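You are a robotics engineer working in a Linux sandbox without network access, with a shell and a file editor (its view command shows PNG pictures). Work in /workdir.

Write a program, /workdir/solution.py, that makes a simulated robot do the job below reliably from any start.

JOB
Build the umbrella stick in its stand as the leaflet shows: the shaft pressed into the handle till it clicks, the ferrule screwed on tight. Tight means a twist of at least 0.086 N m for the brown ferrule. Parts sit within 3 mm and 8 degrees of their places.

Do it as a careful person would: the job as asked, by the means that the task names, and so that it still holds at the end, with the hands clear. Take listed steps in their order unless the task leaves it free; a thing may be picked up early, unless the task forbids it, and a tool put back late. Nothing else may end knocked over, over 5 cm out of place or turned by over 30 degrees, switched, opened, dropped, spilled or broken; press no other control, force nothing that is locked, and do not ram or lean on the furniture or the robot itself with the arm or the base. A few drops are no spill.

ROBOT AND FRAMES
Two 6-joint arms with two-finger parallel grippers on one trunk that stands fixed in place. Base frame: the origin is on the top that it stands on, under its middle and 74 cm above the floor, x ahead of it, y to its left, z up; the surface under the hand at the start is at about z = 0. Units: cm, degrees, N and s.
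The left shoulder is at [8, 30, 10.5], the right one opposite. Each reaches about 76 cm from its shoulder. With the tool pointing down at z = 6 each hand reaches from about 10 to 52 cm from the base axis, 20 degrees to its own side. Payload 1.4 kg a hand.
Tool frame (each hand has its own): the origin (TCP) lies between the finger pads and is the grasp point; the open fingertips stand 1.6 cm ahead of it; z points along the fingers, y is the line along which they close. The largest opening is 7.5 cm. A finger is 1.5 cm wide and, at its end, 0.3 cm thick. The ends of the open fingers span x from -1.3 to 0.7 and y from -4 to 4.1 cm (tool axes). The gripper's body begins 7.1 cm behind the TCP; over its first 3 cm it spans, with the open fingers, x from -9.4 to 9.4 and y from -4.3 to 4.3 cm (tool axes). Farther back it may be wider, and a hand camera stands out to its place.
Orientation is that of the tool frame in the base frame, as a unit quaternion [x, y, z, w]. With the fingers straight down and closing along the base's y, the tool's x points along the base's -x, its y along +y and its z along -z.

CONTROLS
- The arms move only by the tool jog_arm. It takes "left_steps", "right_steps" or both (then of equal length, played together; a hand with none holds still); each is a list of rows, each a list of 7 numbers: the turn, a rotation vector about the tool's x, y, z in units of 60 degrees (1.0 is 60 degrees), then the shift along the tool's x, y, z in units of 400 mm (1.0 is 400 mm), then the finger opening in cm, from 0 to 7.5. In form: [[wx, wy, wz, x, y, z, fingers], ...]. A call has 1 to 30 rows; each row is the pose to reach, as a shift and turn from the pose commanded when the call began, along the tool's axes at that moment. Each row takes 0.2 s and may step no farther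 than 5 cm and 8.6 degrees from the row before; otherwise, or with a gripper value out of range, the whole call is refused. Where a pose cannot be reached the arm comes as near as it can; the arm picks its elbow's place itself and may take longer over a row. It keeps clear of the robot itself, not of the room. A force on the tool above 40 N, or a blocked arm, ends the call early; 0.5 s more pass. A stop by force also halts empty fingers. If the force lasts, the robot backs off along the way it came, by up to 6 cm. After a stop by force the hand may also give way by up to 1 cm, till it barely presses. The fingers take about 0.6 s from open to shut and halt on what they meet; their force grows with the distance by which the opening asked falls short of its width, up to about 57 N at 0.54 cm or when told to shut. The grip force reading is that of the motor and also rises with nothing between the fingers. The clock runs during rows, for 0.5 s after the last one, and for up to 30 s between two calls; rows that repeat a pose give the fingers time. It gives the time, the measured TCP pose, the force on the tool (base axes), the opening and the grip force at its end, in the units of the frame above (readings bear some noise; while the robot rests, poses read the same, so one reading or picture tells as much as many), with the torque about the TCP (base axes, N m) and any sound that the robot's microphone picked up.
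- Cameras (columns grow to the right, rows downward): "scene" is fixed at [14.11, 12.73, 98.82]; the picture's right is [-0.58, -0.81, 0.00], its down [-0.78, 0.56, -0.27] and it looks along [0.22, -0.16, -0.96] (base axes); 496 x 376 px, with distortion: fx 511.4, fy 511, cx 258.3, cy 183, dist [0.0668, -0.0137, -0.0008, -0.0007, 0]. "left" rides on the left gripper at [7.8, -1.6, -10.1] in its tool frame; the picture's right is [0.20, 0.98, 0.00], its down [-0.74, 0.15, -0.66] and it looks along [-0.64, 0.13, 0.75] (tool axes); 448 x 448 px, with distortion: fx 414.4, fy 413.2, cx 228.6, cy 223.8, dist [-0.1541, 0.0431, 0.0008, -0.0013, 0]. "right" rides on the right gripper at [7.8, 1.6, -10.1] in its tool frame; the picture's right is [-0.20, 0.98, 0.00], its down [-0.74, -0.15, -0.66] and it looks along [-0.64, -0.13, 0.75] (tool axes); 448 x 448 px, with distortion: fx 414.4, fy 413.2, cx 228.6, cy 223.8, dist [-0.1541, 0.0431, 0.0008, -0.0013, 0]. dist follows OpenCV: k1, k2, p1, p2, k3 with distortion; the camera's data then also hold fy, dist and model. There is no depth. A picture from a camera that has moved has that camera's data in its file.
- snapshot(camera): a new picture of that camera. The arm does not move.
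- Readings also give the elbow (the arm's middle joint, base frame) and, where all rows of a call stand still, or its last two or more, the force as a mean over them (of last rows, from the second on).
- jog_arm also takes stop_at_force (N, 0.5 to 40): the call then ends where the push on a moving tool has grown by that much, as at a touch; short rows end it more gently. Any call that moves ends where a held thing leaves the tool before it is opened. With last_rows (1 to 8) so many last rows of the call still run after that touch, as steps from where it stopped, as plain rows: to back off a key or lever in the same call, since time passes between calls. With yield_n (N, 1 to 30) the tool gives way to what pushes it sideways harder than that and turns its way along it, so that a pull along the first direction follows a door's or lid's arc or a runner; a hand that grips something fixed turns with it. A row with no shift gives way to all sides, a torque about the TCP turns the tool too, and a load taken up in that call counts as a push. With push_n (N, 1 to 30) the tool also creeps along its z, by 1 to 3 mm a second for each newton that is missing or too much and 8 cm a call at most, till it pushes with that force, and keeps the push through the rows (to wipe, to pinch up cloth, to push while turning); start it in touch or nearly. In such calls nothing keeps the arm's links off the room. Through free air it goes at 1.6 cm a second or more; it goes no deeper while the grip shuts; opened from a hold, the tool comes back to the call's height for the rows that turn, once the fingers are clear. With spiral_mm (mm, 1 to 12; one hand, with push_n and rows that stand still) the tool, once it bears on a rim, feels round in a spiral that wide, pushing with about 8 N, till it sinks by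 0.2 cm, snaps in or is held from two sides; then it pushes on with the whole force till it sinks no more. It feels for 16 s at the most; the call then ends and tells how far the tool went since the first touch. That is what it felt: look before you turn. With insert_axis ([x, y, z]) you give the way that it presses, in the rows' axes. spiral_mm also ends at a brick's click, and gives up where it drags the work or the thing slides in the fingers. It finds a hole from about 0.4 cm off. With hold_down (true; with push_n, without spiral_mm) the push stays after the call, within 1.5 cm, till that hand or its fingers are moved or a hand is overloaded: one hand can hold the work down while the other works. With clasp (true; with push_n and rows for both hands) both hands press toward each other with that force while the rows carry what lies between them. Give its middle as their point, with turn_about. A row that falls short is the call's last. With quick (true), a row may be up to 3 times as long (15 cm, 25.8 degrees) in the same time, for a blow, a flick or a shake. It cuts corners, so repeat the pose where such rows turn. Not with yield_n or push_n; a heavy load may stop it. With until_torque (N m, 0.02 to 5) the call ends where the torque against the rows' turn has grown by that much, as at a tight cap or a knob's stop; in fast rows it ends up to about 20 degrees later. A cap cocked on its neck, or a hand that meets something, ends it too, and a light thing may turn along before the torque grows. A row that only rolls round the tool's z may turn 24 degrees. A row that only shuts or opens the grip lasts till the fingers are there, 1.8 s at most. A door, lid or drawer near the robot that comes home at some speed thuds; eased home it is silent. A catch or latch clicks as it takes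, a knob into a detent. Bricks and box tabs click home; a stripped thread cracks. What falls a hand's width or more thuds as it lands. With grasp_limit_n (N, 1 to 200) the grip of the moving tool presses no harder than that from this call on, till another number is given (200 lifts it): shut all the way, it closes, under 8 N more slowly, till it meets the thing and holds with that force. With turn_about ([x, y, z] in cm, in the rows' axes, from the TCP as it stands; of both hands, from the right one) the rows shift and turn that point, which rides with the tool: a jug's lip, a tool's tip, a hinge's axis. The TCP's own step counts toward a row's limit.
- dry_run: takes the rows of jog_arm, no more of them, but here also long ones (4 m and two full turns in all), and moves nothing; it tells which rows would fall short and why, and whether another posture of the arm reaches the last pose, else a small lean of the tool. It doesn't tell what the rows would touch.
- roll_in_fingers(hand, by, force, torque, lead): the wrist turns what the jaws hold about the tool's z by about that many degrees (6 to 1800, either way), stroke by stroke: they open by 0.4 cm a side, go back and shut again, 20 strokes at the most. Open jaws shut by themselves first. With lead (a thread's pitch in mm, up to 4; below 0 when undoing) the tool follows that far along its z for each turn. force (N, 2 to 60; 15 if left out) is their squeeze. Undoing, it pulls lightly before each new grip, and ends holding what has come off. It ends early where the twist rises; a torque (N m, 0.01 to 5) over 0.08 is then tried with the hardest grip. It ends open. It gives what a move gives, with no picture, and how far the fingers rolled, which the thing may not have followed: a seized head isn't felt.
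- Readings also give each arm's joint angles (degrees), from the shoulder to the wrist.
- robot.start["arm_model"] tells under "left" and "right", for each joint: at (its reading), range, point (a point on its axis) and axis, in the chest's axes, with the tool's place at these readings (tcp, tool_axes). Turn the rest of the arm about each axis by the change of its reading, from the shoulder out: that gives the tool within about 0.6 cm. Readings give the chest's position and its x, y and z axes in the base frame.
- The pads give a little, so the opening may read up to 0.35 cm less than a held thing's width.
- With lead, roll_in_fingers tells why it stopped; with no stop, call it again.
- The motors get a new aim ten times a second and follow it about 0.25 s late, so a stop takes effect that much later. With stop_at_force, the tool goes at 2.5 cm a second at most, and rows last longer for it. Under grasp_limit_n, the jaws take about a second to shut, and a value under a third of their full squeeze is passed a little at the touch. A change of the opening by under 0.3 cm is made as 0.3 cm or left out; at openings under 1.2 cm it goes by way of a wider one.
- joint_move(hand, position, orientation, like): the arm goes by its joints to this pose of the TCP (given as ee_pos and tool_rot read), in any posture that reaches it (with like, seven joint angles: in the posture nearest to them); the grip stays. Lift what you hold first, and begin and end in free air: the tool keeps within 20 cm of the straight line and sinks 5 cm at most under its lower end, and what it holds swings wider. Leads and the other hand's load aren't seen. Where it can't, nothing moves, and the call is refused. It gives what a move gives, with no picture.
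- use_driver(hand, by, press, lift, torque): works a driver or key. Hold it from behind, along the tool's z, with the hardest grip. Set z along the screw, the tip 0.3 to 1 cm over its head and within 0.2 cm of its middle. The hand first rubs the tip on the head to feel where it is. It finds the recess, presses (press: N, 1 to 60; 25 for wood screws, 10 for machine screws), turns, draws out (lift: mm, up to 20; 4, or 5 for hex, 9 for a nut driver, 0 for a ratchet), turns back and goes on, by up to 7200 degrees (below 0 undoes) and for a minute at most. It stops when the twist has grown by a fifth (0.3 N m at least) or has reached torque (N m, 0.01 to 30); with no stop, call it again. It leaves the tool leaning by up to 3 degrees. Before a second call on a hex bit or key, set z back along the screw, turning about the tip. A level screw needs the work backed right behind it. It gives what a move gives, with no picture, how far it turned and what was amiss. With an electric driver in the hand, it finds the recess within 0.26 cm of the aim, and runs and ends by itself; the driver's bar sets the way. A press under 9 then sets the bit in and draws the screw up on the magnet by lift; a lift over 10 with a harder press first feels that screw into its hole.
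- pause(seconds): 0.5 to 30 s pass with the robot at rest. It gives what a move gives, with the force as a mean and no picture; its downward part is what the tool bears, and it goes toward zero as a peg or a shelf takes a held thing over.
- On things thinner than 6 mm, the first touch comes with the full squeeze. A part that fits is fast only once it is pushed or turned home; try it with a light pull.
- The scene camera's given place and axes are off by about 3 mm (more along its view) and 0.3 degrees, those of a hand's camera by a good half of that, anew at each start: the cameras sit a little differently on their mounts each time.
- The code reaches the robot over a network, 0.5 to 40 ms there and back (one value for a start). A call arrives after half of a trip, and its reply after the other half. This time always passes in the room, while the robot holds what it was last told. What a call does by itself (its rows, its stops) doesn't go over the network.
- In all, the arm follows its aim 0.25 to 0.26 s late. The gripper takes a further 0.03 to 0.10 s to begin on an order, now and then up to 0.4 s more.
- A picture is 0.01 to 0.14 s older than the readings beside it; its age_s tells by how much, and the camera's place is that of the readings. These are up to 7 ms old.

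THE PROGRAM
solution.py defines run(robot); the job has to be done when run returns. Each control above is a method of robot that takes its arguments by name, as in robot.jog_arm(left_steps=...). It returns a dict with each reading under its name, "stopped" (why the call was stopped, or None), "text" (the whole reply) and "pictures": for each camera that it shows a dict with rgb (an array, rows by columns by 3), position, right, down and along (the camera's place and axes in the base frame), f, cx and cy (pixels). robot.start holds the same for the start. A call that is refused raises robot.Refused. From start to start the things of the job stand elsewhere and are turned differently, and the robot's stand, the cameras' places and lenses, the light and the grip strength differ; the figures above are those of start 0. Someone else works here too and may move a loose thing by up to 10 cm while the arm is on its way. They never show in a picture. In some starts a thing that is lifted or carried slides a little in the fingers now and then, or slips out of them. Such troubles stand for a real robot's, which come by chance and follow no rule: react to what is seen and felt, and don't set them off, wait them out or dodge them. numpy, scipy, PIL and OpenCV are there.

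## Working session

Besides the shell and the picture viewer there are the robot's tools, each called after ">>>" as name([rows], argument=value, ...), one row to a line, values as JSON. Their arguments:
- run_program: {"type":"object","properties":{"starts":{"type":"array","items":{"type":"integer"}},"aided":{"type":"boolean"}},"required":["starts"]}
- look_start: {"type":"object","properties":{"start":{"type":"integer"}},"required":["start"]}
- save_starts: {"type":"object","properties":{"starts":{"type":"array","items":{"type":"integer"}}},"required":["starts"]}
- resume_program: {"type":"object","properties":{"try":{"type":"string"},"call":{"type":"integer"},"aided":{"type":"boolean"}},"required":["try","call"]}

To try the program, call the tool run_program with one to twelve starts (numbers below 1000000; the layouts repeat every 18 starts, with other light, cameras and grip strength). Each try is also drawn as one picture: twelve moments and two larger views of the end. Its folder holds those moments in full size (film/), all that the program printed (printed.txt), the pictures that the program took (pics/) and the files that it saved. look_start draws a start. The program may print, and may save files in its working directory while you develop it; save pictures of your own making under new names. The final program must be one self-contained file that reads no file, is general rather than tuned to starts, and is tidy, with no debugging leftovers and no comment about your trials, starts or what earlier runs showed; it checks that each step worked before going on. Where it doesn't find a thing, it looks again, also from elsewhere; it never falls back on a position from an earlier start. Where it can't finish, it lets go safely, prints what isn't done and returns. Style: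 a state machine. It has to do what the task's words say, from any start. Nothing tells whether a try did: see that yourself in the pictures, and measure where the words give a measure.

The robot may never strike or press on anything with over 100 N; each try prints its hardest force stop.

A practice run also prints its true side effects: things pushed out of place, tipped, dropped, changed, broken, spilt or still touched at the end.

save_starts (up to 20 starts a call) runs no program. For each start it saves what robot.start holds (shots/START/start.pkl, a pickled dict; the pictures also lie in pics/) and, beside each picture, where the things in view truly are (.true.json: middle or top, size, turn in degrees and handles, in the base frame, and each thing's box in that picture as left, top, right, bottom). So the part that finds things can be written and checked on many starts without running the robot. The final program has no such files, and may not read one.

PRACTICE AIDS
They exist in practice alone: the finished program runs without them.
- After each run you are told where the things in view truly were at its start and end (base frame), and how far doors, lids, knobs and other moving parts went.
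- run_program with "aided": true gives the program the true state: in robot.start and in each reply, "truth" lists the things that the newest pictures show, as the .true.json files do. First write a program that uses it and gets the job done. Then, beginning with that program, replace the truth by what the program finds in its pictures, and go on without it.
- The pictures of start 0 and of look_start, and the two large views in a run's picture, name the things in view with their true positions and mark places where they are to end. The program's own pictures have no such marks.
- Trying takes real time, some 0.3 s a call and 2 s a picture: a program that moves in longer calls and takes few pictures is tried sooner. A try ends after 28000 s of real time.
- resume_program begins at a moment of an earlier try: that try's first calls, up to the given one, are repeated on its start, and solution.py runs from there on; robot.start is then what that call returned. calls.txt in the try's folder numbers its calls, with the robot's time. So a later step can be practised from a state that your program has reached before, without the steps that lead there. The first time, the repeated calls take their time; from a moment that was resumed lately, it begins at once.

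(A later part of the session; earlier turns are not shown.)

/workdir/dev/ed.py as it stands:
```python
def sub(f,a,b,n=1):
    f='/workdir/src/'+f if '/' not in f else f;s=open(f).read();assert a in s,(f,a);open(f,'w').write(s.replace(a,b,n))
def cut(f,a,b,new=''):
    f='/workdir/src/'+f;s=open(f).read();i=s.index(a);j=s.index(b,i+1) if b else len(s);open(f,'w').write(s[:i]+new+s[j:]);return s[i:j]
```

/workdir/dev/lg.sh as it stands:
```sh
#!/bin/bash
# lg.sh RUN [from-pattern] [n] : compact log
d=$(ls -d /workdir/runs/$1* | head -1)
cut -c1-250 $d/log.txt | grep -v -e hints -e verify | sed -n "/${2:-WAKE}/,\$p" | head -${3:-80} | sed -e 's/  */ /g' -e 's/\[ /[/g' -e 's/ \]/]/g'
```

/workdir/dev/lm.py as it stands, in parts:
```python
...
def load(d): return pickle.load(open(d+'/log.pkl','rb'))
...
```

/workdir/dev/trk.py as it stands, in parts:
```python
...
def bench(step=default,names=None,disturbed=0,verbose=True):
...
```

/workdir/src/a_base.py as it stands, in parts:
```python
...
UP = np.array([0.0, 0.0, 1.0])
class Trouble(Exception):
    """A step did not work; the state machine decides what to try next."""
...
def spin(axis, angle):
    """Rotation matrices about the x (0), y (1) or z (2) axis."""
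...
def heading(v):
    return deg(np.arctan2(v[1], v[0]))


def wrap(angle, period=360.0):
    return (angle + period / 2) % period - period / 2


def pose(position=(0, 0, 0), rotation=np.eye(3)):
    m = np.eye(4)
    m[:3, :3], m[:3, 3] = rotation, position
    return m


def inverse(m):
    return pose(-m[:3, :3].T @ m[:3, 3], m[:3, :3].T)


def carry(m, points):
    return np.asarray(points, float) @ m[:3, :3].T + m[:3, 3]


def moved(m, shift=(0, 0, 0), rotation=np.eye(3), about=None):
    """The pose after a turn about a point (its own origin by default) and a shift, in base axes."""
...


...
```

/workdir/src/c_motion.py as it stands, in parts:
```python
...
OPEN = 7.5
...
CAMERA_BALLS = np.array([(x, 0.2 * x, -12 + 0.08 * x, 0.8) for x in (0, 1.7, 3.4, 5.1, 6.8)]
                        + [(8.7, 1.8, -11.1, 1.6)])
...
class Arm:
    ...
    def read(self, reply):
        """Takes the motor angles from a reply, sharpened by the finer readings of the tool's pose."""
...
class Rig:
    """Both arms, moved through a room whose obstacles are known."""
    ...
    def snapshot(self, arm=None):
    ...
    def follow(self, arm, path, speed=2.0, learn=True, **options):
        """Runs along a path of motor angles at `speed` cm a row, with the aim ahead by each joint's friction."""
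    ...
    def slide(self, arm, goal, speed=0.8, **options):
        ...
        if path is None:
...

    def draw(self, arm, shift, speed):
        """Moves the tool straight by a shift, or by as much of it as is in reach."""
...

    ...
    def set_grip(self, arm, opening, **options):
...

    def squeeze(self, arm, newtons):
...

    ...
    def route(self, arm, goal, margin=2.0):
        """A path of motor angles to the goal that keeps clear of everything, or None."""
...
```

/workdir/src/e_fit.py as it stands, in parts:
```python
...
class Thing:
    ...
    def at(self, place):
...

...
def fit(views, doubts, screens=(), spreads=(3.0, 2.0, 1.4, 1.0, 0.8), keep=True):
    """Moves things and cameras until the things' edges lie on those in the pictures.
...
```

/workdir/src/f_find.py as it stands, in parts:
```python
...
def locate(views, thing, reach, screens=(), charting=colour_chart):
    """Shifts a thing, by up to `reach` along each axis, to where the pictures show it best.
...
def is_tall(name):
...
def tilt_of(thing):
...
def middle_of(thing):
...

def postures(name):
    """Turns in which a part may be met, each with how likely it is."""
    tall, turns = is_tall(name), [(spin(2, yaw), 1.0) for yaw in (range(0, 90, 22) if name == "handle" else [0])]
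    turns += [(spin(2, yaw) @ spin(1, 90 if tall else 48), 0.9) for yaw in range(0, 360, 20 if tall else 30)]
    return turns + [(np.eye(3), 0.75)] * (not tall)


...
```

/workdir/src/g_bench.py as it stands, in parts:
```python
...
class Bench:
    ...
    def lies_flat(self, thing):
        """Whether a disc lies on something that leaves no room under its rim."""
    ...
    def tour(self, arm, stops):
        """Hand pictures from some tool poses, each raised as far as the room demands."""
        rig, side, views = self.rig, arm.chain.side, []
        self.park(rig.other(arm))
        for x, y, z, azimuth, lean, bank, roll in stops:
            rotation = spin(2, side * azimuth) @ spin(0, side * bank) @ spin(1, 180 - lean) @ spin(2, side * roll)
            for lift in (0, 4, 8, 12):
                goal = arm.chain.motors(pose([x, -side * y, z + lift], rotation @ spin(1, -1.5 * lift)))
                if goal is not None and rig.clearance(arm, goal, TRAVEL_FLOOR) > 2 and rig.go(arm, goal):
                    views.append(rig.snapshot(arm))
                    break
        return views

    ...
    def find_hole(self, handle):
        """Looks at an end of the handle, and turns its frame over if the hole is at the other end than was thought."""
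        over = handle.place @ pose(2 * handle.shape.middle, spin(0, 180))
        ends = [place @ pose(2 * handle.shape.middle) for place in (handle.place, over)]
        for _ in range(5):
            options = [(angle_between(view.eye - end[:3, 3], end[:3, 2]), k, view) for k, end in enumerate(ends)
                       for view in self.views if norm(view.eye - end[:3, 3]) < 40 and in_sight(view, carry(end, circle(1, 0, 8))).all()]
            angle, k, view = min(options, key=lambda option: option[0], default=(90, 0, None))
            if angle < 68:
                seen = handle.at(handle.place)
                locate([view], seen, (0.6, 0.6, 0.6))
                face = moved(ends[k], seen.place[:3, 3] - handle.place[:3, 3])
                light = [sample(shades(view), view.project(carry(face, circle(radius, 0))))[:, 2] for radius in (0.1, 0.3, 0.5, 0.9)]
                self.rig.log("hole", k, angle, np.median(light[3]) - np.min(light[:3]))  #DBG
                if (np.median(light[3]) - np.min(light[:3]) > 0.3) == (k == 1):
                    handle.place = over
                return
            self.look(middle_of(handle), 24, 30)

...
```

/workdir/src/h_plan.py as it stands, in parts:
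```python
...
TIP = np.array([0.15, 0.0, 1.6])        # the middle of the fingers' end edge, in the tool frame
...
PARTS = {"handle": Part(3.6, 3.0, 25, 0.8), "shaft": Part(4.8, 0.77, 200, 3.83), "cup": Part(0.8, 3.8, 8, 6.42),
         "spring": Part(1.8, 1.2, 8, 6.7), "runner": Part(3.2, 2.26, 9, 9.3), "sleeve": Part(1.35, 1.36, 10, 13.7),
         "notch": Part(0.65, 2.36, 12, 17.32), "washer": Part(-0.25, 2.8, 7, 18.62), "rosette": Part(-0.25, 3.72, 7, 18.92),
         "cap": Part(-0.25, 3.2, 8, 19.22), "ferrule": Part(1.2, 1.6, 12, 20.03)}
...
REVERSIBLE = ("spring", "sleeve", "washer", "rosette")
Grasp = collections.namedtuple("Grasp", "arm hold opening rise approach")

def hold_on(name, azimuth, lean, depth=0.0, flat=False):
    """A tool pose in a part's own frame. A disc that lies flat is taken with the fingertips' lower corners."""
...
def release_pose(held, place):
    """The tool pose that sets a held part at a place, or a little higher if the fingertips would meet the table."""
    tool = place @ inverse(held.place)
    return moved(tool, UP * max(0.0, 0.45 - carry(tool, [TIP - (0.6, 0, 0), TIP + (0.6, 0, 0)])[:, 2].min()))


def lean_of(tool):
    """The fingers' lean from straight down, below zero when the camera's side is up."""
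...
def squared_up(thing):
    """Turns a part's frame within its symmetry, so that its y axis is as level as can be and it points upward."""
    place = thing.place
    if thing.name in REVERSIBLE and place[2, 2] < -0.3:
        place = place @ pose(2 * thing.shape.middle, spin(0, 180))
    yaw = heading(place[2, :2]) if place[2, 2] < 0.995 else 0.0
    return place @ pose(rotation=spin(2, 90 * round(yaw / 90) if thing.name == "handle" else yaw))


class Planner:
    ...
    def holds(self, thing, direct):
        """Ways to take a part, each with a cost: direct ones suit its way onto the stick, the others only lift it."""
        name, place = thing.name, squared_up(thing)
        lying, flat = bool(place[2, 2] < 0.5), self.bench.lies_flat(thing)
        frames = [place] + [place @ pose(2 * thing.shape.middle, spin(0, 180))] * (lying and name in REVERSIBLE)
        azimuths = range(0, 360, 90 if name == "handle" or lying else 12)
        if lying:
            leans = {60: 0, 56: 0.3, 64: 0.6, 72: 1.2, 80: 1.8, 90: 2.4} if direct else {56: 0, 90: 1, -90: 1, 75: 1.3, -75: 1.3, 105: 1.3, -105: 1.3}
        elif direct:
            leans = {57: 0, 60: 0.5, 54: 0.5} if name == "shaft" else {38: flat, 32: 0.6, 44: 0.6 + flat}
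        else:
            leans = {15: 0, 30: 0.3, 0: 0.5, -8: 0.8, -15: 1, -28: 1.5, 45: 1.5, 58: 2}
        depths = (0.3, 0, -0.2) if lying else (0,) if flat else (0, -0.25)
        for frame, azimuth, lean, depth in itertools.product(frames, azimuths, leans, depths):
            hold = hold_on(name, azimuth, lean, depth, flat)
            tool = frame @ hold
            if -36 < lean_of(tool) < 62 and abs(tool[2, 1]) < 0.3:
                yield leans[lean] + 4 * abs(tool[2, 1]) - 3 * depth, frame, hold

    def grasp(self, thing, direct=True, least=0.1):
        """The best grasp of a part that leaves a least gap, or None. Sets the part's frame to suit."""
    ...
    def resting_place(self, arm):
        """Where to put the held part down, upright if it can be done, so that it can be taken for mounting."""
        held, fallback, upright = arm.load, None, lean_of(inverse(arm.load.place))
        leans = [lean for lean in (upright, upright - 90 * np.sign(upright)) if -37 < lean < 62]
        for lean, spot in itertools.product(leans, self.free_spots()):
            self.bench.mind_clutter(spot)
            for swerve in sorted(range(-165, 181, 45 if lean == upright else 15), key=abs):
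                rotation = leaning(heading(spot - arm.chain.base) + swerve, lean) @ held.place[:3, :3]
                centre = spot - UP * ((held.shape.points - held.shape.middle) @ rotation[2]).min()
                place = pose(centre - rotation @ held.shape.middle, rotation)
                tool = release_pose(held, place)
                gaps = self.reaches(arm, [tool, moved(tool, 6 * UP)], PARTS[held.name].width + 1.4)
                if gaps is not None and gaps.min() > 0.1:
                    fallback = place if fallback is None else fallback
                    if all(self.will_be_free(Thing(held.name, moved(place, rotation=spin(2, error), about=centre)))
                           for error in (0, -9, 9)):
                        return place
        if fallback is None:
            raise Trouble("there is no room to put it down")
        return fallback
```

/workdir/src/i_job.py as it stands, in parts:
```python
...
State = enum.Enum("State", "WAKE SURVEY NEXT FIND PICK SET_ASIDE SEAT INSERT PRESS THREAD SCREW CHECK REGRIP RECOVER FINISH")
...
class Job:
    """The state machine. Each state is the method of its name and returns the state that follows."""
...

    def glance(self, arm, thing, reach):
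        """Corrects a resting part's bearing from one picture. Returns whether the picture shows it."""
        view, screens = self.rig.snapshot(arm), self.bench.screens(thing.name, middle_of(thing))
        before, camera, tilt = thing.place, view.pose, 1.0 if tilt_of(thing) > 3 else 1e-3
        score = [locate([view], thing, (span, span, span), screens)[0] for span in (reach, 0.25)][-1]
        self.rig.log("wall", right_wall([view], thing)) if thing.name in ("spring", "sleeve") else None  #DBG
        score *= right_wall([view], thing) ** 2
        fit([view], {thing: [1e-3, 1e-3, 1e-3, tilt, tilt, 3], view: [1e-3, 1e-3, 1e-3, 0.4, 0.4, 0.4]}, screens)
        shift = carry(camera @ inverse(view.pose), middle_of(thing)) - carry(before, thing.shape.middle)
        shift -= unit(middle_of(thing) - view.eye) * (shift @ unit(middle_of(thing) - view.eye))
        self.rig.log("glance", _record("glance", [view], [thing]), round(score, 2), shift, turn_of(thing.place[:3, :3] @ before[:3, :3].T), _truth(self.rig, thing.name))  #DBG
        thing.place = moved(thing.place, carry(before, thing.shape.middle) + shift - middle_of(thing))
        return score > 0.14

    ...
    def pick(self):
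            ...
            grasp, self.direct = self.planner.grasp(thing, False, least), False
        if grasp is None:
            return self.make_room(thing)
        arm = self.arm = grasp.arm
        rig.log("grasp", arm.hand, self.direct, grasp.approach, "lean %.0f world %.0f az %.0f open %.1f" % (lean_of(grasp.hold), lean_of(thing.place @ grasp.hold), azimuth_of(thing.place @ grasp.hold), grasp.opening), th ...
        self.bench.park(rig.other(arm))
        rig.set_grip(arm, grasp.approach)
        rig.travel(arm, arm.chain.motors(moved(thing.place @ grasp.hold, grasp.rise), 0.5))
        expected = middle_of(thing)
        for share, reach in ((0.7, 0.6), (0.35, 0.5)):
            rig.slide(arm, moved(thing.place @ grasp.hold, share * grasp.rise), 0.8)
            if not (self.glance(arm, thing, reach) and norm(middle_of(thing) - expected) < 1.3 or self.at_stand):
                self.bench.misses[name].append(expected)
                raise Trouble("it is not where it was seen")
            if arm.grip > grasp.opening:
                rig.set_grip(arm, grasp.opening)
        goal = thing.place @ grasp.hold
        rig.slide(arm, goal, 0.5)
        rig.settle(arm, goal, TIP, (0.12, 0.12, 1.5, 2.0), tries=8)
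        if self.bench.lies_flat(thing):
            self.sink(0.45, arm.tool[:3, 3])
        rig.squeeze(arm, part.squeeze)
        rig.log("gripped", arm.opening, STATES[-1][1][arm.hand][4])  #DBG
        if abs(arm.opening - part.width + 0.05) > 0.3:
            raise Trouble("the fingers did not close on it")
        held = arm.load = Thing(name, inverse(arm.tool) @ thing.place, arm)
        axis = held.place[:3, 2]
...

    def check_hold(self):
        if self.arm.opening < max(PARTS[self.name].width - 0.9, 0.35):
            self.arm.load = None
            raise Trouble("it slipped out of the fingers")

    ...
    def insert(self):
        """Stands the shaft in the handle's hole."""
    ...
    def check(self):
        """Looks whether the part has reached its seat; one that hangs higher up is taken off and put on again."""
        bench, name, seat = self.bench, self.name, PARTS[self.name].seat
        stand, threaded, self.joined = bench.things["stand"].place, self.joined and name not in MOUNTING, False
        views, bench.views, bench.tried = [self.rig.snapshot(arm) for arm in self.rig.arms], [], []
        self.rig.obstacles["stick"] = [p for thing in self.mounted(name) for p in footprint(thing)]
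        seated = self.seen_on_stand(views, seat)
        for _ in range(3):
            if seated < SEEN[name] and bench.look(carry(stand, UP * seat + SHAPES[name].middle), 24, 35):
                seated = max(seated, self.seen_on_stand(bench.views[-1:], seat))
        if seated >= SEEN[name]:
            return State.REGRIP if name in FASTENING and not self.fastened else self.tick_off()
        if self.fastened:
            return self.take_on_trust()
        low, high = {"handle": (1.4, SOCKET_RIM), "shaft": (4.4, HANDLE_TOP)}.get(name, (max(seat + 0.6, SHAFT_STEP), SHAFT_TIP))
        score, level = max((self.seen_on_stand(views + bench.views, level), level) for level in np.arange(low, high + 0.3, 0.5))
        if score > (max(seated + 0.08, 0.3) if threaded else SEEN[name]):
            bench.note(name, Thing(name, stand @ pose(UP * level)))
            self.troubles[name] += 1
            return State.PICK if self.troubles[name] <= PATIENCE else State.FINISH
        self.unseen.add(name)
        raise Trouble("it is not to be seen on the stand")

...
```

```bash
cd /workdir; python - <<'E'
import sys;sys.path.insert(0,'dev')
from ed import *
sub('f_find.py','''def postures(name):
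    """Turns in which a part may be met, each with how likely it is."""
    tall, turns = is_tall(name), [(spin(2, yaw), 1.0) for yaw in (range(0, 90, 22) if name == "handle" else [0])]
    turns += [(spin(2, yaw) @ spin(1, 90 if tall else 48), 0.9) for yaw in range(0, 360, 20 if tall else 30)]
''','''def turning_over(thing):
    return pose(2 * thing.shape.middle, spin(0, 180))


def is_other_way_up(views, thing):
    """Whether a part's edges fit some pictures clearly better when it is turned over."""
    gain = 0.0
    for view, (sign, place) in itertools.product(views, ((-1, thing.place), (1, thing.place @ turning_over(thing)))):
        option = thing.at(place)
        locate([view], option, (0.4, 0.4, 0.4), charting=edge_chart)
        fit([view], {option: [0.1, 0.1, 0.3, 1e-3, 1e-3, 1e-3]}, spreads=(2, 1.4, 1))
        gain += sign * locate([view], option, (0.05, 0.05, 0.05), charting=edge_chart)[0]
    Rig.log(None, "way up", thing.name, round(gain / len(views), 3), round(tilt_of(thing)))  #DBG
    return gain > 0.025 * len(views)


def postures(name):
    """Turns in which a part may be met, each with how likely it is."""
    tall, turns = is_tall(name), [(spin(2, yaw), 1.0) for yaw in (range(0, 90, 22) if name == "handle" else [0])]
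    turns += [(spin(2, yaw) @ spin(1, 90 if tall else 48), 0.9) for yaw in range(0, 360, 20 if tall else 30)]
    turns += [(spin(2, yaw) @ spin(1, 90), 0.8) for yaw in range(0, 360, 20) if name == "notch"]
''')
sub('g_bench.py','''        over = handle.place @ pose(2 * handle.shape.middle, spin(0, 180))''','''        over = handle.place @ turning_over(handle)''')
sub('h_plan.py','''        place = place @ pose(2 * thing.shape.middle, spin(0, 180))
    yaw = heading(place[2, :2]) if place[2, 2] < 0.995 else 0.0''','''        place = place @ turning_over(thing)
    yaw = heading(place[2, :2]) if abs(place[2, 2]) < 0.995 else 0.0''')
sub('h_plan.py','''        lying, flat = bool(place[2, 2] < 0.5), self.bench.lies_flat(thing)
        frames = [place] + [place @ pose(2 * thing.shape.middle, spin(0, 180))] * (lying and name in REVERSIBLE)
        azimuths = range(0, 360, 90 if name == "handle" or lying else 12)
        if lying:
''','''        lying, inverted, flat = bool(abs(place[2, 2]) < 0.5), place[2, 2] < -0.5, self.bench.lies_flat(thing)
        frames = [place] + [place @ turning_over(thing)] * (lying and name in REVERSIBLE)
        azimuths = range(0, 360, 90 if name == "handle" or lying else 12)
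        if inverted:
            leans = {} if direct else {-35: 0, -29: 1, 0: 4, 30: 4}
        elif lying:
''')
sub('h_plan.py','''            hold = hold_on(name, azimuth, lean, depth, flat)
            tool = frame @ hold
''','''            hold = hold_on(name, azimuth, lean, depth, flat)
            if inverted:
                hold = turning_over(thing) @ moved(hold, UP * (0.5 - PARTS[name].grip))
            tool = frame @ hold
''')
sub('h_plan.py','''    """The tool pose that sets a held part at a place, or a little higher if the fingertips would meet the table."""
    tool = place @ inverse(held.place)
    return moved(tool, UP * max(0.0, 0.45 - carry(tool, [TIP - (0.6, 0, 0), TIP + (0.6, 0, 0)])[:, 2].min()))
''','''    """The tool pose that sets a held part at a place, or a little higher if fingertips or camera would meet the table."""
    tool = place @ inverse(held.place)
    heights = carry(tool, [TIP - (0.6, 0, 0), TIP + (0.6, 0, 0), CAMERA_BALLS[-1, :3] * [1, 0, 1]])[:, 2]
    return moved(tool, UP * max(0.0, *((0.45, 0.45, 2.1) - heights)))
''')
sub('h_plan.py','''        """Where to put the held part down, upright if it can be done, so that it can be taken for mounting."""
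        held, fallback, upright = arm.load, None, lean_of(inverse(arm.load.place))
        leans = [lean for lean in (upright, upright - 90 * np.sign(upright)) if -37 < lean < 62]
''','''        """Where to put the held part down, upright if it can be done, so that it can be taken for mounting.

        A part that was upside down is let go on its side, from where it topples; failing that, it is only moved.
        """
        held, fallback, upright = arm.load, None, lean_of(inverse(arm.load.place))
        leans = [lean for lean in (upright, upright - 90 * np.sign(upright), wrap(upright + 180)) if -37 < lean < 62]
        leans = [61, 55] if 135 < upright < 160 else leans
''')
sub('i_job.py','''    def glance(self, arm, thing, reach):
        """Corrects a resting part's bearing from one picture. Returns whether the picture shows it."""
        view, screens = self.rig.snapshot(arm), self.bench.screens(thing.name, middle_of(thing))
''','''    def glance(self, view, thing, reach):
        """Corrects a resting part's bearing from one picture. Returns whether the picture shows it."""
        screens = self.bench.screens(thing.name, middle_of(thing))
''')
sub('i_job.py','''        expected = middle_of(thing)
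''','''        expected, views = middle_of(thing), []
''')
sub('i_job.py','''            if not (self.glance(arm, thing, reach) and''','''            views.append(rig.snapshot(arm))
            if not (self.glance(views[-1], thing, reach) and''')
sub('i_job.py','''        goal = thing.place @ grasp.hold
        rig.slide(arm, goal, 0.5)
''','''        if name in CAPSIZING and self.troubles[name] and not self.at_stand and is_other_way_up(views, thing):
            thing.place = thing.place @ turning_over(thing)
            rig.draw(arm, grasp.rise, 0.8)
            return self.pick_again()
        goal = thing.place @ grasp.hold
        rig.slide(arm, goal, 0.5)
''')
sub('i_job.py','''    def check_hold(self):''','''    def pick_again(self):
        self.troubles[self.name] += 1
        self.direct = self.name == self.todo[0]
        return State.PICK if self.troubles[self.name] <= PATIENCE else State.FINISH

    def check_hold(self):''')
sub('i_job.py','''            self.troubles[name] += 1
            return State.PICK if self.troubles[name] <= PATIENCE else State.FINISH
''','''            return self.pick_again()
''')
sub('h_plan.py','''Grasp = collections''','''CAPSIZING = ("cup", "runner", "notch", "cap")                # these may come to rest the wrong way up
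Grasp = collections''')
E
cat > dev/drop.py <<'E'


# practice only: lets go of some parts in mid-carry
_go, _DROPPED, _R = Rig.go, set(), np.random.default_rng()
_PLAN = None
def _dropping_go(self, arm, goal):
    global _PLAN
    if _PLAN is None:
        _R2 = np.random.default_rng(int(self.robot.start["pictures"]["scene"]["rgb"].sum()))
        _PLAN = {"cup", "notch", "cap", *_R2.choice(["handle", "spring", "runner", "sleeve", "washer", "rosette", "ferrule"], 3, replace=False).tolist()}
    if arm.load is not None and arm.load.name in _PLAN - _DROPPED and goal is not None:
        _DROPPED.add(arm.load.name)
        path = self.route(arm, goal)
        if path is not None:
            path = np.vstack([arm.q, path]); share = _R.uniform(0, 0.9) * (len(path) - 1); k = int(share)
            self.follow(arm, [*path[1:k + 1], path[k] + (share - k) * (path[k + 1] - path[k])], 3.2)
        self.log("DROP", arm.load.name, (arm.tool @ arm.load.place)[:3, 3])
        self.set_grip(arm, min(7.5, arm.opening + 0.8)); self.set_grip(arm, arm.grip); self.squeeze(arm, 10)
        raise Trouble("let go for practice")
    return _go(self, arm, goal)
Rig.go = _dropping_go
_finish = Job.finish
def _skipping_finish(self):
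    if self.name in self.todo and self.name not in ("handle", "shaft") and self.arm.load is None:
        self.rig.log("SKIPPED", self.name); print("SKIPPED", self.name)
        self.rig.set_grip(self.arm, OPEN); self.todo.remove(self.name)
        if self.todo: return State.NEXT
    return _finish(self)
Job.finish = _skipping_finish
PATIENCE = 6
E
python - <<'E'
s=open('/workdir/dev/drop.py').read()
# one trouble only for each drop
s=s.replace('''        raise Trouble("let go for practice")''','''        raise Trouble("let go")''').replace("PATIENCE = 6\n","")
open('/workdir/dev/drop.py','w').write(s)
E
python dev/build.py extra dev/drop.py | head
```

```text
(no output)
```

>>> run_program(starts=[391,393,394,396,398,400], aided=true)

```text
start 391: the program ran to its end; ended at 2272 s after 1255 calls; force stops 0; side effects: none; picture: runs/035_start391/film.png
truly, at the start (base frame, cm): square blue handle middle [29.4, 27.5, 2.8], turned 146.0 degrees; yellow tip cup middle [32.2, 4.1, 1.7], turned -14.0 degrees; buffer spring middle [39.8, -0.5, 1.3], turned 72.0 degrees; slim runner middle [23.6, -5.7, 1.0], turned 107.0 degrees; white stop sleeve middle [43.1, -25.0, 1.1], turned -176.0 degrees; top notch middle [38.1, 24.1, 0.7], turned -65.0 degrees; green felt washer middle [38.3, -12.6, 2.1], turned -87.0 degrees; red rosette middle [23.5, 17.5, 2.1], turned -90.0 degrees; silver top cap middle [25.6, -19.2, 2.3], turned -87.0 degrees; short shaft middle [36.5, 17.5, 9.7], turned -90.0 degrees; brown ferrule middle [36.8, -4.4, 1.9], turned -179.0 degrees; teal upper shell middle [35.8, -30.5, 1.8], turned -90.0 degrees; red upper shell middle [35.8, -36.0, 1.8], turned -90.0 degrees; yellow upper shell middle [35.8, -41.5,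 1.8], turned -90.0 degrees; shell board middle [30.0, -36.0, 0.5], turned -90.0 degrees; yellow lower shell middle [24.6, -30.5, 1.7], turned -90.0 degrees
truly, at the end (base frame, cm): square blue handle middle [30.0, -0.5, 3.6], turned 3.0 degrees; yellow tip cup middle [29.9, -0.5, 7.3], turned 36.0 degrees; slim runner middle [29.9, -0.5, 11.5], turned 79.0 degrees; white stop sleeve middle [30.0, -0.5, 14.8], turned -144.0 degrees; top notch middle [30.0, -0.5, 18.0], turned 93.0 degrees; green felt washer middle [30.0, -0.6, 18.8], turned 36.0 degrees; red rosette middle [30.0, -0.6, 19.0], turned -123.0 degrees; silver top cap middle [30.0, -0.5, 19.6], turned -83.0 degrees; short shaft middle [30.0, -0.5, 12.6], turned -88.0 degrees; brown ferrule middle [30.0, -0.5, 21.9], turned -140.0 degrees; red lower shell middle [24.6, -41.5, 1.7], turned -90.0 degrees; teal lower shell middle [24.6, -36.0, 1.7], turned -90.0 degrees; yellow upper shell middle [35.8, -41.5, 1.8], turned -90.0 degrees; shell board middle [30.0, -36.0, 0.5], turned -90.0 degrees; yellow lower shell middle [24.6, -30.5, 1.7], turned -90.0 degrees; red upper shell middle [35.8, -36.0, 1.8], turned -90.0 degrees
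Handle: let go.
Handle: it slipped out of the fingers.
Handle: it is not where it was seen.
Cup: let go.
Cup: it slipped out of the fingers.
Runner: let go.
Runner: it slipped out of the fingers.
Runner: no hand can get at it.
Runner: no hand can get at it.
Notch: let go.
Notch: it slipped out of the fingers.
Notch: a straight move is out of reach.
Notch: a straight move is out of reach.
Notch: it sits in the fingers so that it cannot be brought to the stand.
Washer: let go.
Washer: it slipped out of the fingers.
Washer: no hand can get at it.
Washer: a straight move is out of reach.
Washer: it sits in the fingers so that it cannot be brought to the stand.
Cap: let go.
Cap: it slipped out of the fingers.
Ferrule: twist 0.12 N m.
The umbrella stick is built.

start 393: the program ran to its end; ended at 361 s after 144 calls; force stops 0; side effects: none; picture: runs/035_start393/film.png
truly, at the start (base frame, cm): square blue handle middle [32.3, 29.9, 2.8], turned 37.0 degrees; yellow tip cup middle [43.0, -10.0, 0.9], turned 54.0 degrees; slim runner middle [36.4, 3.9, 2.2], turned 152.0 degrees; white stop sleeve middle [44.2, -1.4, 1.1], turned 20.0 degrees; top notch middle [38.7, -1.7, 0.7], turned -159.0 degrees; green felt washer middle [33.0, -12.4, 2.1], turned -94.0 degrees; red rosette middle [24.1, 18.6, 2.1], turned -92.0 degrees; silver top cap middle [19.7, -17.5, 2.3], turned -94.0 degrees; short shaft middle [37.0, 18.0, 9.7], turned -92.0 degrees; brown ferrule middle [43.2, -15.6, 1.9], turned 76.0 degrees; teal upper shell middle [35.8, -30.5, 1.8], turned -90.0 degrees; red upper shell middle [35.8, -36.0, 1.8], turned -90.0 degrees; yellow upper shell middle [35.8, -41.5, 1.8], turned -90.0 degrees; shell board middle [30.0, -36.0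, 0.5], turned -90.0 degrees; yellow lower shell middle [24.6, -30.5, 1.7], turned -90.0 degrees; peg board middle [30.4, 15.3, 2.0], turned -92.0 degrees
truly, at the end (base frame, cm): square blue handle middle [49.5, 24.5, 1.5], turned 76.0 degrees; yellow tip cup middle [43.0, -10.0, 0.9], turned 54.0 degrees; slim runner middle [36.4, 3.9, 2.2], turned 152.0 degrees; white stop sleeve middle [44.2, -1.4, 1.1], turned 20.0 degrees; top notch middle [38.7, -1.7, 0.7], turned -159.0 degrees; green felt washer middle [33.0, -12.4, 2.1], turned -94.0 degrees; red rosette middle [24.1, 18.6, 2.1], turned -92.0 degrees; silver top cap middle [19.7, -17.5, 2.3], turned -94.0 degrees; short shaft middle [37.0, 18.0, 9.7], turned -92.0 degrees; brown ferrule middle [43.2, -15.6, 1.9], turned 76.0 degrees; red lower shell middle [24.6, -41.5, 1.7], turned -90.0 degrees; teal lower shell middle [24.6, -36.0, 1.7], turned -90.0 degrees; yellow upper shell middle [35.8, -41.5, 1.8], turned -90.0 degrees; shell board middle [30.0, -36.0, 0.5], turned -90.0 degrees; yellow lower shell middle [24.6, -30.5, 1.7], turned -90.0 degrees; red upper shell middle [35.8, -36.0, 1.8], turned -90.0 degrees
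Handle: let go.
Handle: it slipped out of the fingers.
Handle: no hand can get at it.
Handle: no hand can get at it.
Handle: no hand can get at it.
Handle: no hand can get at it.
Handle: no hand can get at it.
Handle: no hand can get at it.
Not done: the handle is not on the stick; the shaft is not on the stick; the cup is not on the stick; the spring is not on the stick; the runner is not on the stick; the sleeve is not on the stick; the notch is not on the stick; the washer is not on the stick; the rosette is not on the stick; the cap is not on the stick; the ferrule is not on the stick.

start 394: the program ran to its end; ended at 3966 s after 1807 calls; force stops 0; side effects: none; picture: runs/035_start394/film.png
truly, at the start (base frame, cm): square blue handle middle [29.4, 29.9, 2.8], turned 49.0 degrees; yellow tip cup middle [11.0, -13.9, 0.9], turned -68.0 degrees; buffer spring middle [41.7, -3.7, 1.3], turned 90.0 degrees; slim runner middle [28.7, -3.8, 3.0], turned 31.0 degrees; white stop sleeve middle [16.6, -22.3, 1.1], turned 37.0 degrees; top notch middle [20.6, 25.6, 0.7], turned 163.0 degrees; green felt washer middle [35.9, -10.9, 2.1], turned -88.0 degrees; red rosette middle [17.5, 13.9, 2.1], turned -81.0 degrees; silver top cap middle [23.1, -17.3, 2.3], turned -88.0 degrees; short shaft middle [30.3, 15.9, 9.7], turned -81.0 degrees; brown ferrule middle [32.7, -24.0, 1.9], turned 178.0 degrees; teal upper shell middle [35.8, -30.5, 1.8], turned -90.0 degrees; red upper shell middle [35.8, -36.0, 1.8], turned -90.0 degrees; yellow upper shell middle [35.8, -41.5, 1.8], turned -90.0 degrees; shell board middle [30.0, -36.0, 0.5], turned -90.0 degrees; yellow lower shell middle [24.6, -30.5, 1.7], turned -90.0 degrees
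truly, at the end (base frame, cm): 
Cup: let go.
Cup: it slipped out of the fingers.
Cup: it is not to be seen on the stand.
Spring: let go.
Spring: it slipped out of the fingers.
Runner: let go.
Runner: it slipped out of the fingers.
Runner: it is not to be seen on the stand.
Sleeve: let go.
Sleeve: it slipped out of the fingers.
Sleeve: it is not to be seen.
Sleeve: no hand can get at it.
Sleeve: it is not where it was seen.
Sleeve: it is not to be seen.
Sleeve: it is not to be seen.
Sleeve: no hand can get at it.
SKIPPED sleeve
Notch: let go.
Notch: it slipped out of the fingers.
Cap: let go.
Cap: it slipped out of the fingers.
Cap: it did not stay where it was put.
Cap: the fingers did not close on it.
Cap: the fingers did not close on it.
SKIPPED cap
Ferrule: twist 0.14 N m.
Not done: the cup was let go on the stick but not seen there; the runner was let go on the stick but not seen there.

start 396: the program ran to its end; ended at 2565 s after 1332 calls; force stops 0; side effects: stick cup on the floor; picture: runs/035_start396/film.png
truly, at the start (base frame, cm): square blue handle middle [47.9, 10.1, 2.8], turned -24.0 degrees; yellow tip cup middle [28.5, 8.6, 0.9], turned -40.0 degrees; buffer spring middle [49.4, 28.4, 1.3], turned -7.0 degrees; slim runner middle [18.6, 1.3, 2.2], turned -62.0 degrees; white stop sleeve middle [11.2, -12.3, 1.1], turned -56.0 degrees; top notch middle [37.5, 19.2, 1.6], turned 34.0 degrees; green felt washer middle [45.3, -7.0, 2.1], turned -83.0 degrees; red rosette middle [26.0, 23.5, 2.1], turned -92.0 degrees; silver top cap middle [33.2, -14.6, 2.3], turned -83.0 degrees; short shaft middle [39.0, 23.0, 9.7], turned -92.0 degrees; brown ferrule middle [42.9, 7.5, 1.9], turned 154.0 degrees; red upper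 shell middle [40.8, -31.0, 1.8], turned -90.0 degrees; teal upper shell middle [40.8, -25.5, 1.8], turned -90.0 degrees; yellow upper shell middle [40.8, -36.5, 1.8], turned -90.0 degrees; shell board middle [35.0, -31.0, 0.5], turned -90.0 degrees; teal lower shell middle [29.6, -31.0, 1.7], turned -90.0 degrees
truly, at the end (base frame, cm): square blue handle middle [35.0, 4.5, 3.6], turned 6.0 degrees; slim runner middle [35.0, 4.5, 11.2], turned -71.0 degrees; white stop sleeve middle [35.0, 4.5, 14.5], turned -24.0 degrees; red rosette middle [35.0, 4.5, 19.0], turned -125.0 degrees; silver top cap middle [35.0, 4.5, 19.6], turned -41.0 degrees; brown ferrule middle [35.0, 4.5, 21.9], turned 179.0 degrees; red lower shell middle [29.6, -36.5, 1.7], turned -90.0 degrees; teal lower shell middle [29.6, -31.0, 1.7], turned -90.0 degrees; yellow lower shell middle [29.6, -25.5, 1.7], turned -90.0 degrees; shell board middle [35.0, -31.0, 0.5], turned -90.0 degrees; yellow upper shell middle [41.7, -35.0, 1.8], turned -65.0 degrees; red upper shell middle [40.7, -30.7, 1.8], turned -83.0 degrees; peg board middle [32.3, 20.3, 2.0], turned -92.0 degrees; teal upper shell middle [40.8, -25.5, 1.8], turned -90.0 degrees; button board middle [35.0, -74.0, 1.0], turned -90.0 degrees
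Handle: let go.
Handle: it slipped out of the fingers.
Cup: let go.
Cup: it slipped out of the fingers.
Cup: it is not to be seen.
Cup: it is not to be seen.
Cup: the fingers did not close on it.
Cup: it is not to be seen.
Cup: no hand can get at it.
Cup: it is not to be seen.
SKIPPED cup
Sleeve: let go.
Sleeve: it slipped out of the fingers.
Notch: let go.
Notch: it slipped out of the fingers.
Cap: let go.
Cap: it slipped out of the fingers.
Cap: a straight move is out of reach.
Cap: it sits in the fingers so that it cannot be brought to the stand.
Ferrule: let go.
Ferrule: it slipped out of the fingers.
Ferrule: no hand can get at it.
Ferrule: twist 0.14 N m.
The umbrella stick is built.

start 398: the program ran to its end; ended at 1823 s after 1071 calls; force stops 0; side effects: none; picture: runs/035_start398/film.png
truly, at the start (base frame, cm): square blue handle middle [43.3, 13.5, 2.8], turned -150.0 degrees; yellow tip cup middle [46.5, 2.2, 0.9], turned 35.0 degrees; buffer spring middle [45.9, 8.2, 1.3], turned 180.0 degrees; slim runner middle [22.1, -11.7, 2.2], turned 56.0 degrees; white stop sleeve middle [50.0, -20.1, 1.1], turned 60.0 degrees; top notch middle [20.3, 15.9, 1.6], turned 35.0 degrees; green felt washer middle [41.5, -7.5, 2.1], turned -90.0 degrees; red rosette middle [20.9, 22.2, 2.1], turned -96.0 degrees; silver top cap middle [28.5, -13.5, 2.3], turned -90.0 degrees; short shaft middle [33.9, 20.9, 9.7], turned -96.0 degrees; brown ferrule middle [21.9, 4.5, 1.9], turned -13.0 degrees; red upper shell middle [40.8, -31.0, 1.8], turned -90.0 degrees; teal upper shell middle [40.8, -25.5, 1.8], turned -90.0 degrees; yellow upper shell middle [40.8, -36.5, 1.8], turned -90.0 degrees; shell board middle [35.0, -31.0, 0.5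], turned -90.0 degrees; teal lower shell middle [29.6, -31.0, 1.7], turned -90.0 degrees
truly, at the end (base frame, cm): square blue handle middle [35.0, 4.5, 3.6], turned -84.0 degrees; yellow tip cup middle [35.0, 4.5, 7.3], turned 166.0 degrees; buffer spring middle [35.0, 4.5, 8.0], turned 175.0 degrees; slim runner middle [35.0, 4.5, 11.5], turned 95.0 degrees; white stop sleeve middle [35.0, 4.5, 14.8], turned -145.0 degrees; red rosette middle [35.0, 4.5, 19.0], turned -109.0 degrees; silver top cap middle [35.0, 4.5, 19.6], turned 8.0 degrees; brown ferrule middle [35.0, 4.5, 21.9], turned -74.0 degrees; red lower shell middle [29.6, -36.5, 1.7], turned -90.0 degrees; teal lower shell middle [29.6, -31.0, 1.7], turned -90.0 degrees; yellow upper shell middle [40.8, -36.5, 1.8], turned -90.0 degrees; shell board middle [35.0, -31.0, 0.5], turned -90.0 degrees; yellow lower shell middle [29.6, -25.5, 1.7], turned -90.0 degrees; red upper shell middle [40.8, -31.0, 1.8], turned -90.0 degrees; teal upper shell middle [40.8, -25.5, 1.8], turned -90.0 degrees; peg board middle [27.1, 18.5, 2.0], turned -96.0 degrees
Cup: let go.
Cup: it slipped out of the fingers.
Cup: it did not stay where it was put.
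Runner: let go.
Runner: it slipped out of the fingers.
Sleeve: it is not where it was seen.
Sleeve: let go.
Sleeve: it slipped out of the fingers.
Notch: let go.
Notch: it slipped out of the fingers.
Notch: no hand can get at it.
Rosette: let go.
Rosette: it slipped out of the fingers.
Cap: let go.
Cap: it slipped out of the fingers.
Ferrule: twist 0.12 N m.
The umbrella stick is built.

start 400: the program ran to its end; ended at 585 s after 236 calls; force stops 0; side effects: none; picture: runs/035_start400/film.png
truly, at the start (base frame, cm): square blue handle middle [49.2, -15.2, 2.8], turned -52.0 degrees; yellow tip cup middle [46.3, 6.6, 0.9], turned -35.0 degrees; buffer spring middle [13.3, 16.7, 1.3], turned 123.0 degrees; slim runner middle [35.9, 0.6, 3.0], turned 163.0 degrees; white stop sleeve middle [10.8, -3.2, 1.1], turned 64.0 degrees; top notch middle [20.3, 2.0, 0.7], turned -49.0 degrees; green felt washer middle [41.5, -7.5, 2.1], turned -90.0 degrees; red rosette middle [34.7, 25.3, 2.1], turned -94.0 degrees; silver top cap middle [28.5, -13.5, 2.3], turned -90.0 degrees; short shaft middle [47.6, 24.3, 9.7], turned -94.0 degrees; brown ferrule middle [28.1, 9.2, 1.9], turned -43.0 degrees; red upper shell middle [40.8, -31.0, 1.8], turned -90.0 degrees; teal upper shell middle [40.8, -25.5, 1.8], turned -90.0 degrees; peg board middle [40.9, 21.8, 2.0], turned -94.0 degrees; yellow upper shell middle [40.8, -36.5, 1.8], turned -90.0 degrees; shell board middle [35.0, -31.0, 0.5], turned -90.0 degrees
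truly, at the end (base frame, cm): square blue handle middle [18.6, -9.6, 1.5], turned 92.0 degrees; yellow tip cup middle [49.4, 11.7, 0.9], turned -65.0 degrees; buffer spring middle [13.3, 16.7, 1.3], turned 123.0 degrees; slim runner middle [35.9, 0.6, 3.0], turned 163.0 degrees; white stop sleeve middle [10.8, -3.2, 1.1], turned 64.0 degrees; top notch middle [20.3, 2.0, 0.7], turned -49.0 degrees; green felt washer middle [41.5, -7.5, 2.1], turned -90.0 degrees; red rosette middle [34.7, 25.3, 2.1], turned -94.0 degrees; silver top cap middle [28.5, -13.4, 2.3], turned -91.0 degrees; short shaft middle [47.6, 24.3, 9.7], turned -94.0 degrees; brown ferrule middle [28.1, 9.2, 1.9], turned -43.0 degrees; red lower shell middle [29.6, -36.5, 1.7], turned -90.0 degrees; teal lower shell middle [29.6, -31.0, 1.7], turned -90.0 degrees; yellow upper shell middle [40.8, -36.5, 1.8], turned -90.0 degrees; shell board middle [35.0, -31.0, 0.5], turned -90.0 degrees; yellow lower shell middle [29.6, -25.5, 1.7], turned -90.0 degrees
Handle: let go.
Handle: it slipped out of the fingers.
Handle: there is no free way for the arm.
Handle: there is no free way for the arm.
Handle: there is no free way for the arm.
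Handle: there is no free way for the arm.
Handle: there is no free way for the arm.
Handle: there is no free way for the arm.
Not done: the handle is not on the stick; the shaft is not on the stick; the cup is not on the stick; the spring is not on the stick; the runner is not on the stick; the sleeve is not on the stick; the notch is not on the stick; the washer is not on the stick; the rosette is not on the stick; the cap is not on the stick; the ferrule is not on the stick.
```

```bash
cd /workdir; dev/lg.sh 035_start400 DROP 32 | cut -c1-170; echo; dev/lg.sh 035_start393 DROP 12 | cut -c1-170;  grep verify runs/035_start393/log.txt | tail -2 | cut -c1-170; grep -h "way up" runs/035*/log.txt | cut -d']' -f2 | tr '\n' '|'
```

```text
[89 203s] DROP handle [44.03 -3.21 8.86]
[93 210s] TROUBLE let go 
[93 210s] == RECOVER handle
[93 210s] TROUBLE it slipped out of the fingers 
[93 210s] == RECOVER handle
[95 215s] == FIND handle
[97 220s] fixture board 1 0.93 [34.25 -11.25 0.] 0 1
[97 220s] fixture board 2 0.86 [40.56 21.51 0.] 174 1
[101 231s] hole 0 51.51393941152991 0.697536
[101 231s] == PICK handle
[101 231s] grasp left False 7.5 lean -75 world 14 az -21 open 4.7 [49.44 2.52 1.18]
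[105 238s] glance 3 0.92 [-0.05 -0.14 -0.02] [-0.44 0.04 -0.5] <47.3 4.1 1.5 t90 y70>
[108 242s] glance 4 0.86 [0.05 -0.03 0.05] [-0.2 0.05 0.02] <47.3 4.1 1.5 t90 y70>
[112 248s] gripped 2.94 20.8
[114 252s] lifted 5 2.94 0.79 <47.2 4.3 6.7 t90 y68>
[114 252s] == SET_ASIDE handle
[114 252s] resting place [20.8 -9.9 1.5] [-1. -0.03 -0.] 14.827792075734713
[125 287s] hole 0 46.547998230654024 1.2157159
[125 287s] == NEXT handle
[125 287s] == PICK handle
[125 287s] grasp right True 4.7 lean 56 world -33 az -179 open 4.7 [20.35 -10.02 1.38]
[129 303s] REPLY None ["right hand out of reach, approached as far as the arm can: row 9 (row 9: the arm would meet the robot's body; short by 0.5 cm and 2.0 degrees)"]
[130 304s] TRAVEL a move ended early: out of reach [[37.25 -25.26 114.31 66.62 109.16 -40.61]
 [100.83 -8.98 133.57 60.44 121.03 -76.21]]
[131 305s] REPLY None ["right hand out of reach, approached as far as the arm can: row 2 (row 2: the arm would meet the robot's body; short by 0.8 cm and 3.0 degrees)"]
[132 306s] TRAVEL a move ended early: out of reach [[100.83 -8.98 133.57 60.44 121.03 -76.21]]
[133 307s] REPLY None ["right hand out of reach, approached as far as the arm can: row 2 (row 2: the arm would meet the robot's body; short by 0.4 cm and 4.0 degrees)"]
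[134 307s] TRAVEL a move ended early: out of reach [[100.83 -8.98 133.57 60.44 121.03 -76.21]]
[134 307s] TROUBLE there is no free way for the arm 
[134 307s] == RECOVER handle
[136 312s] == FIND handle
[139 322s] fixture board 1 0.92 [34.25 -11.25 0.] 0 1

[90 222s] DROP handle [41.23 24.64 10.99]
[91 223s] REPLY None ['heard: thud']
[94 228s] TROUBLE let go 
[94 228s] == RECOVER handle
[94 228s] TROUBLE it slipped out of the fingers 
[94 228s] == RECOVER handle
[96 234s] == FIND handle
[98 238s] fixture board 1 0.93 [26.74 -14.35 0.] 177 1
[98 238s] fixture board 2 0.87 [30. 16.25 0.] 0 1
[102 248s] hole 1 58.696091821334726 0.0084347725
[102 248s] == PICK handle
[102 248s] TROUBLE no hand can get at it 
[135 334s]   verify handle [49.02 25.56  1.5 ] 2 0.77 [48.98 25.59  1.31] [ 0.98 -0.21  0.05]
[143 355s]   verify handle [49.02 25.56  1.5 ] 2 0.83 [49.11 25.61  1.2 ] [ 0.97 -0.22  0.06]
 way up cup -0.233 0| way up runner -0.275 83| way up runner -0.286 83| way up notch 0.053 0| way up notch -0.049 179| way up notch -0.018 46| way up notch -0.013 48| way up notch 0.074 0| way up notch -0.056 179| way up notch -0.049 91| way up cap -0.072 0| way up cup 0.004 0| way up runner -0.279 85| way up notch -0.133 0| way up cap 0.085 0| way up cap -0.005 179| way up cap 0.112 0| way up cap 0.001 178| way up cap 0.107 0| way up cap -0.007 177| way up cup 0.011 42| way up notch -0.059 90| way up cap -0.083 31| way up cap -0.017 0| way up cup 0.323 0| way up cup -0.305 180| way up cup 0.339 0| way up cup -0.344 176| way up cup -0.349 0| way up runner -0.278 0| way up notch -0.119 93| way up cap -0.088 26|
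```

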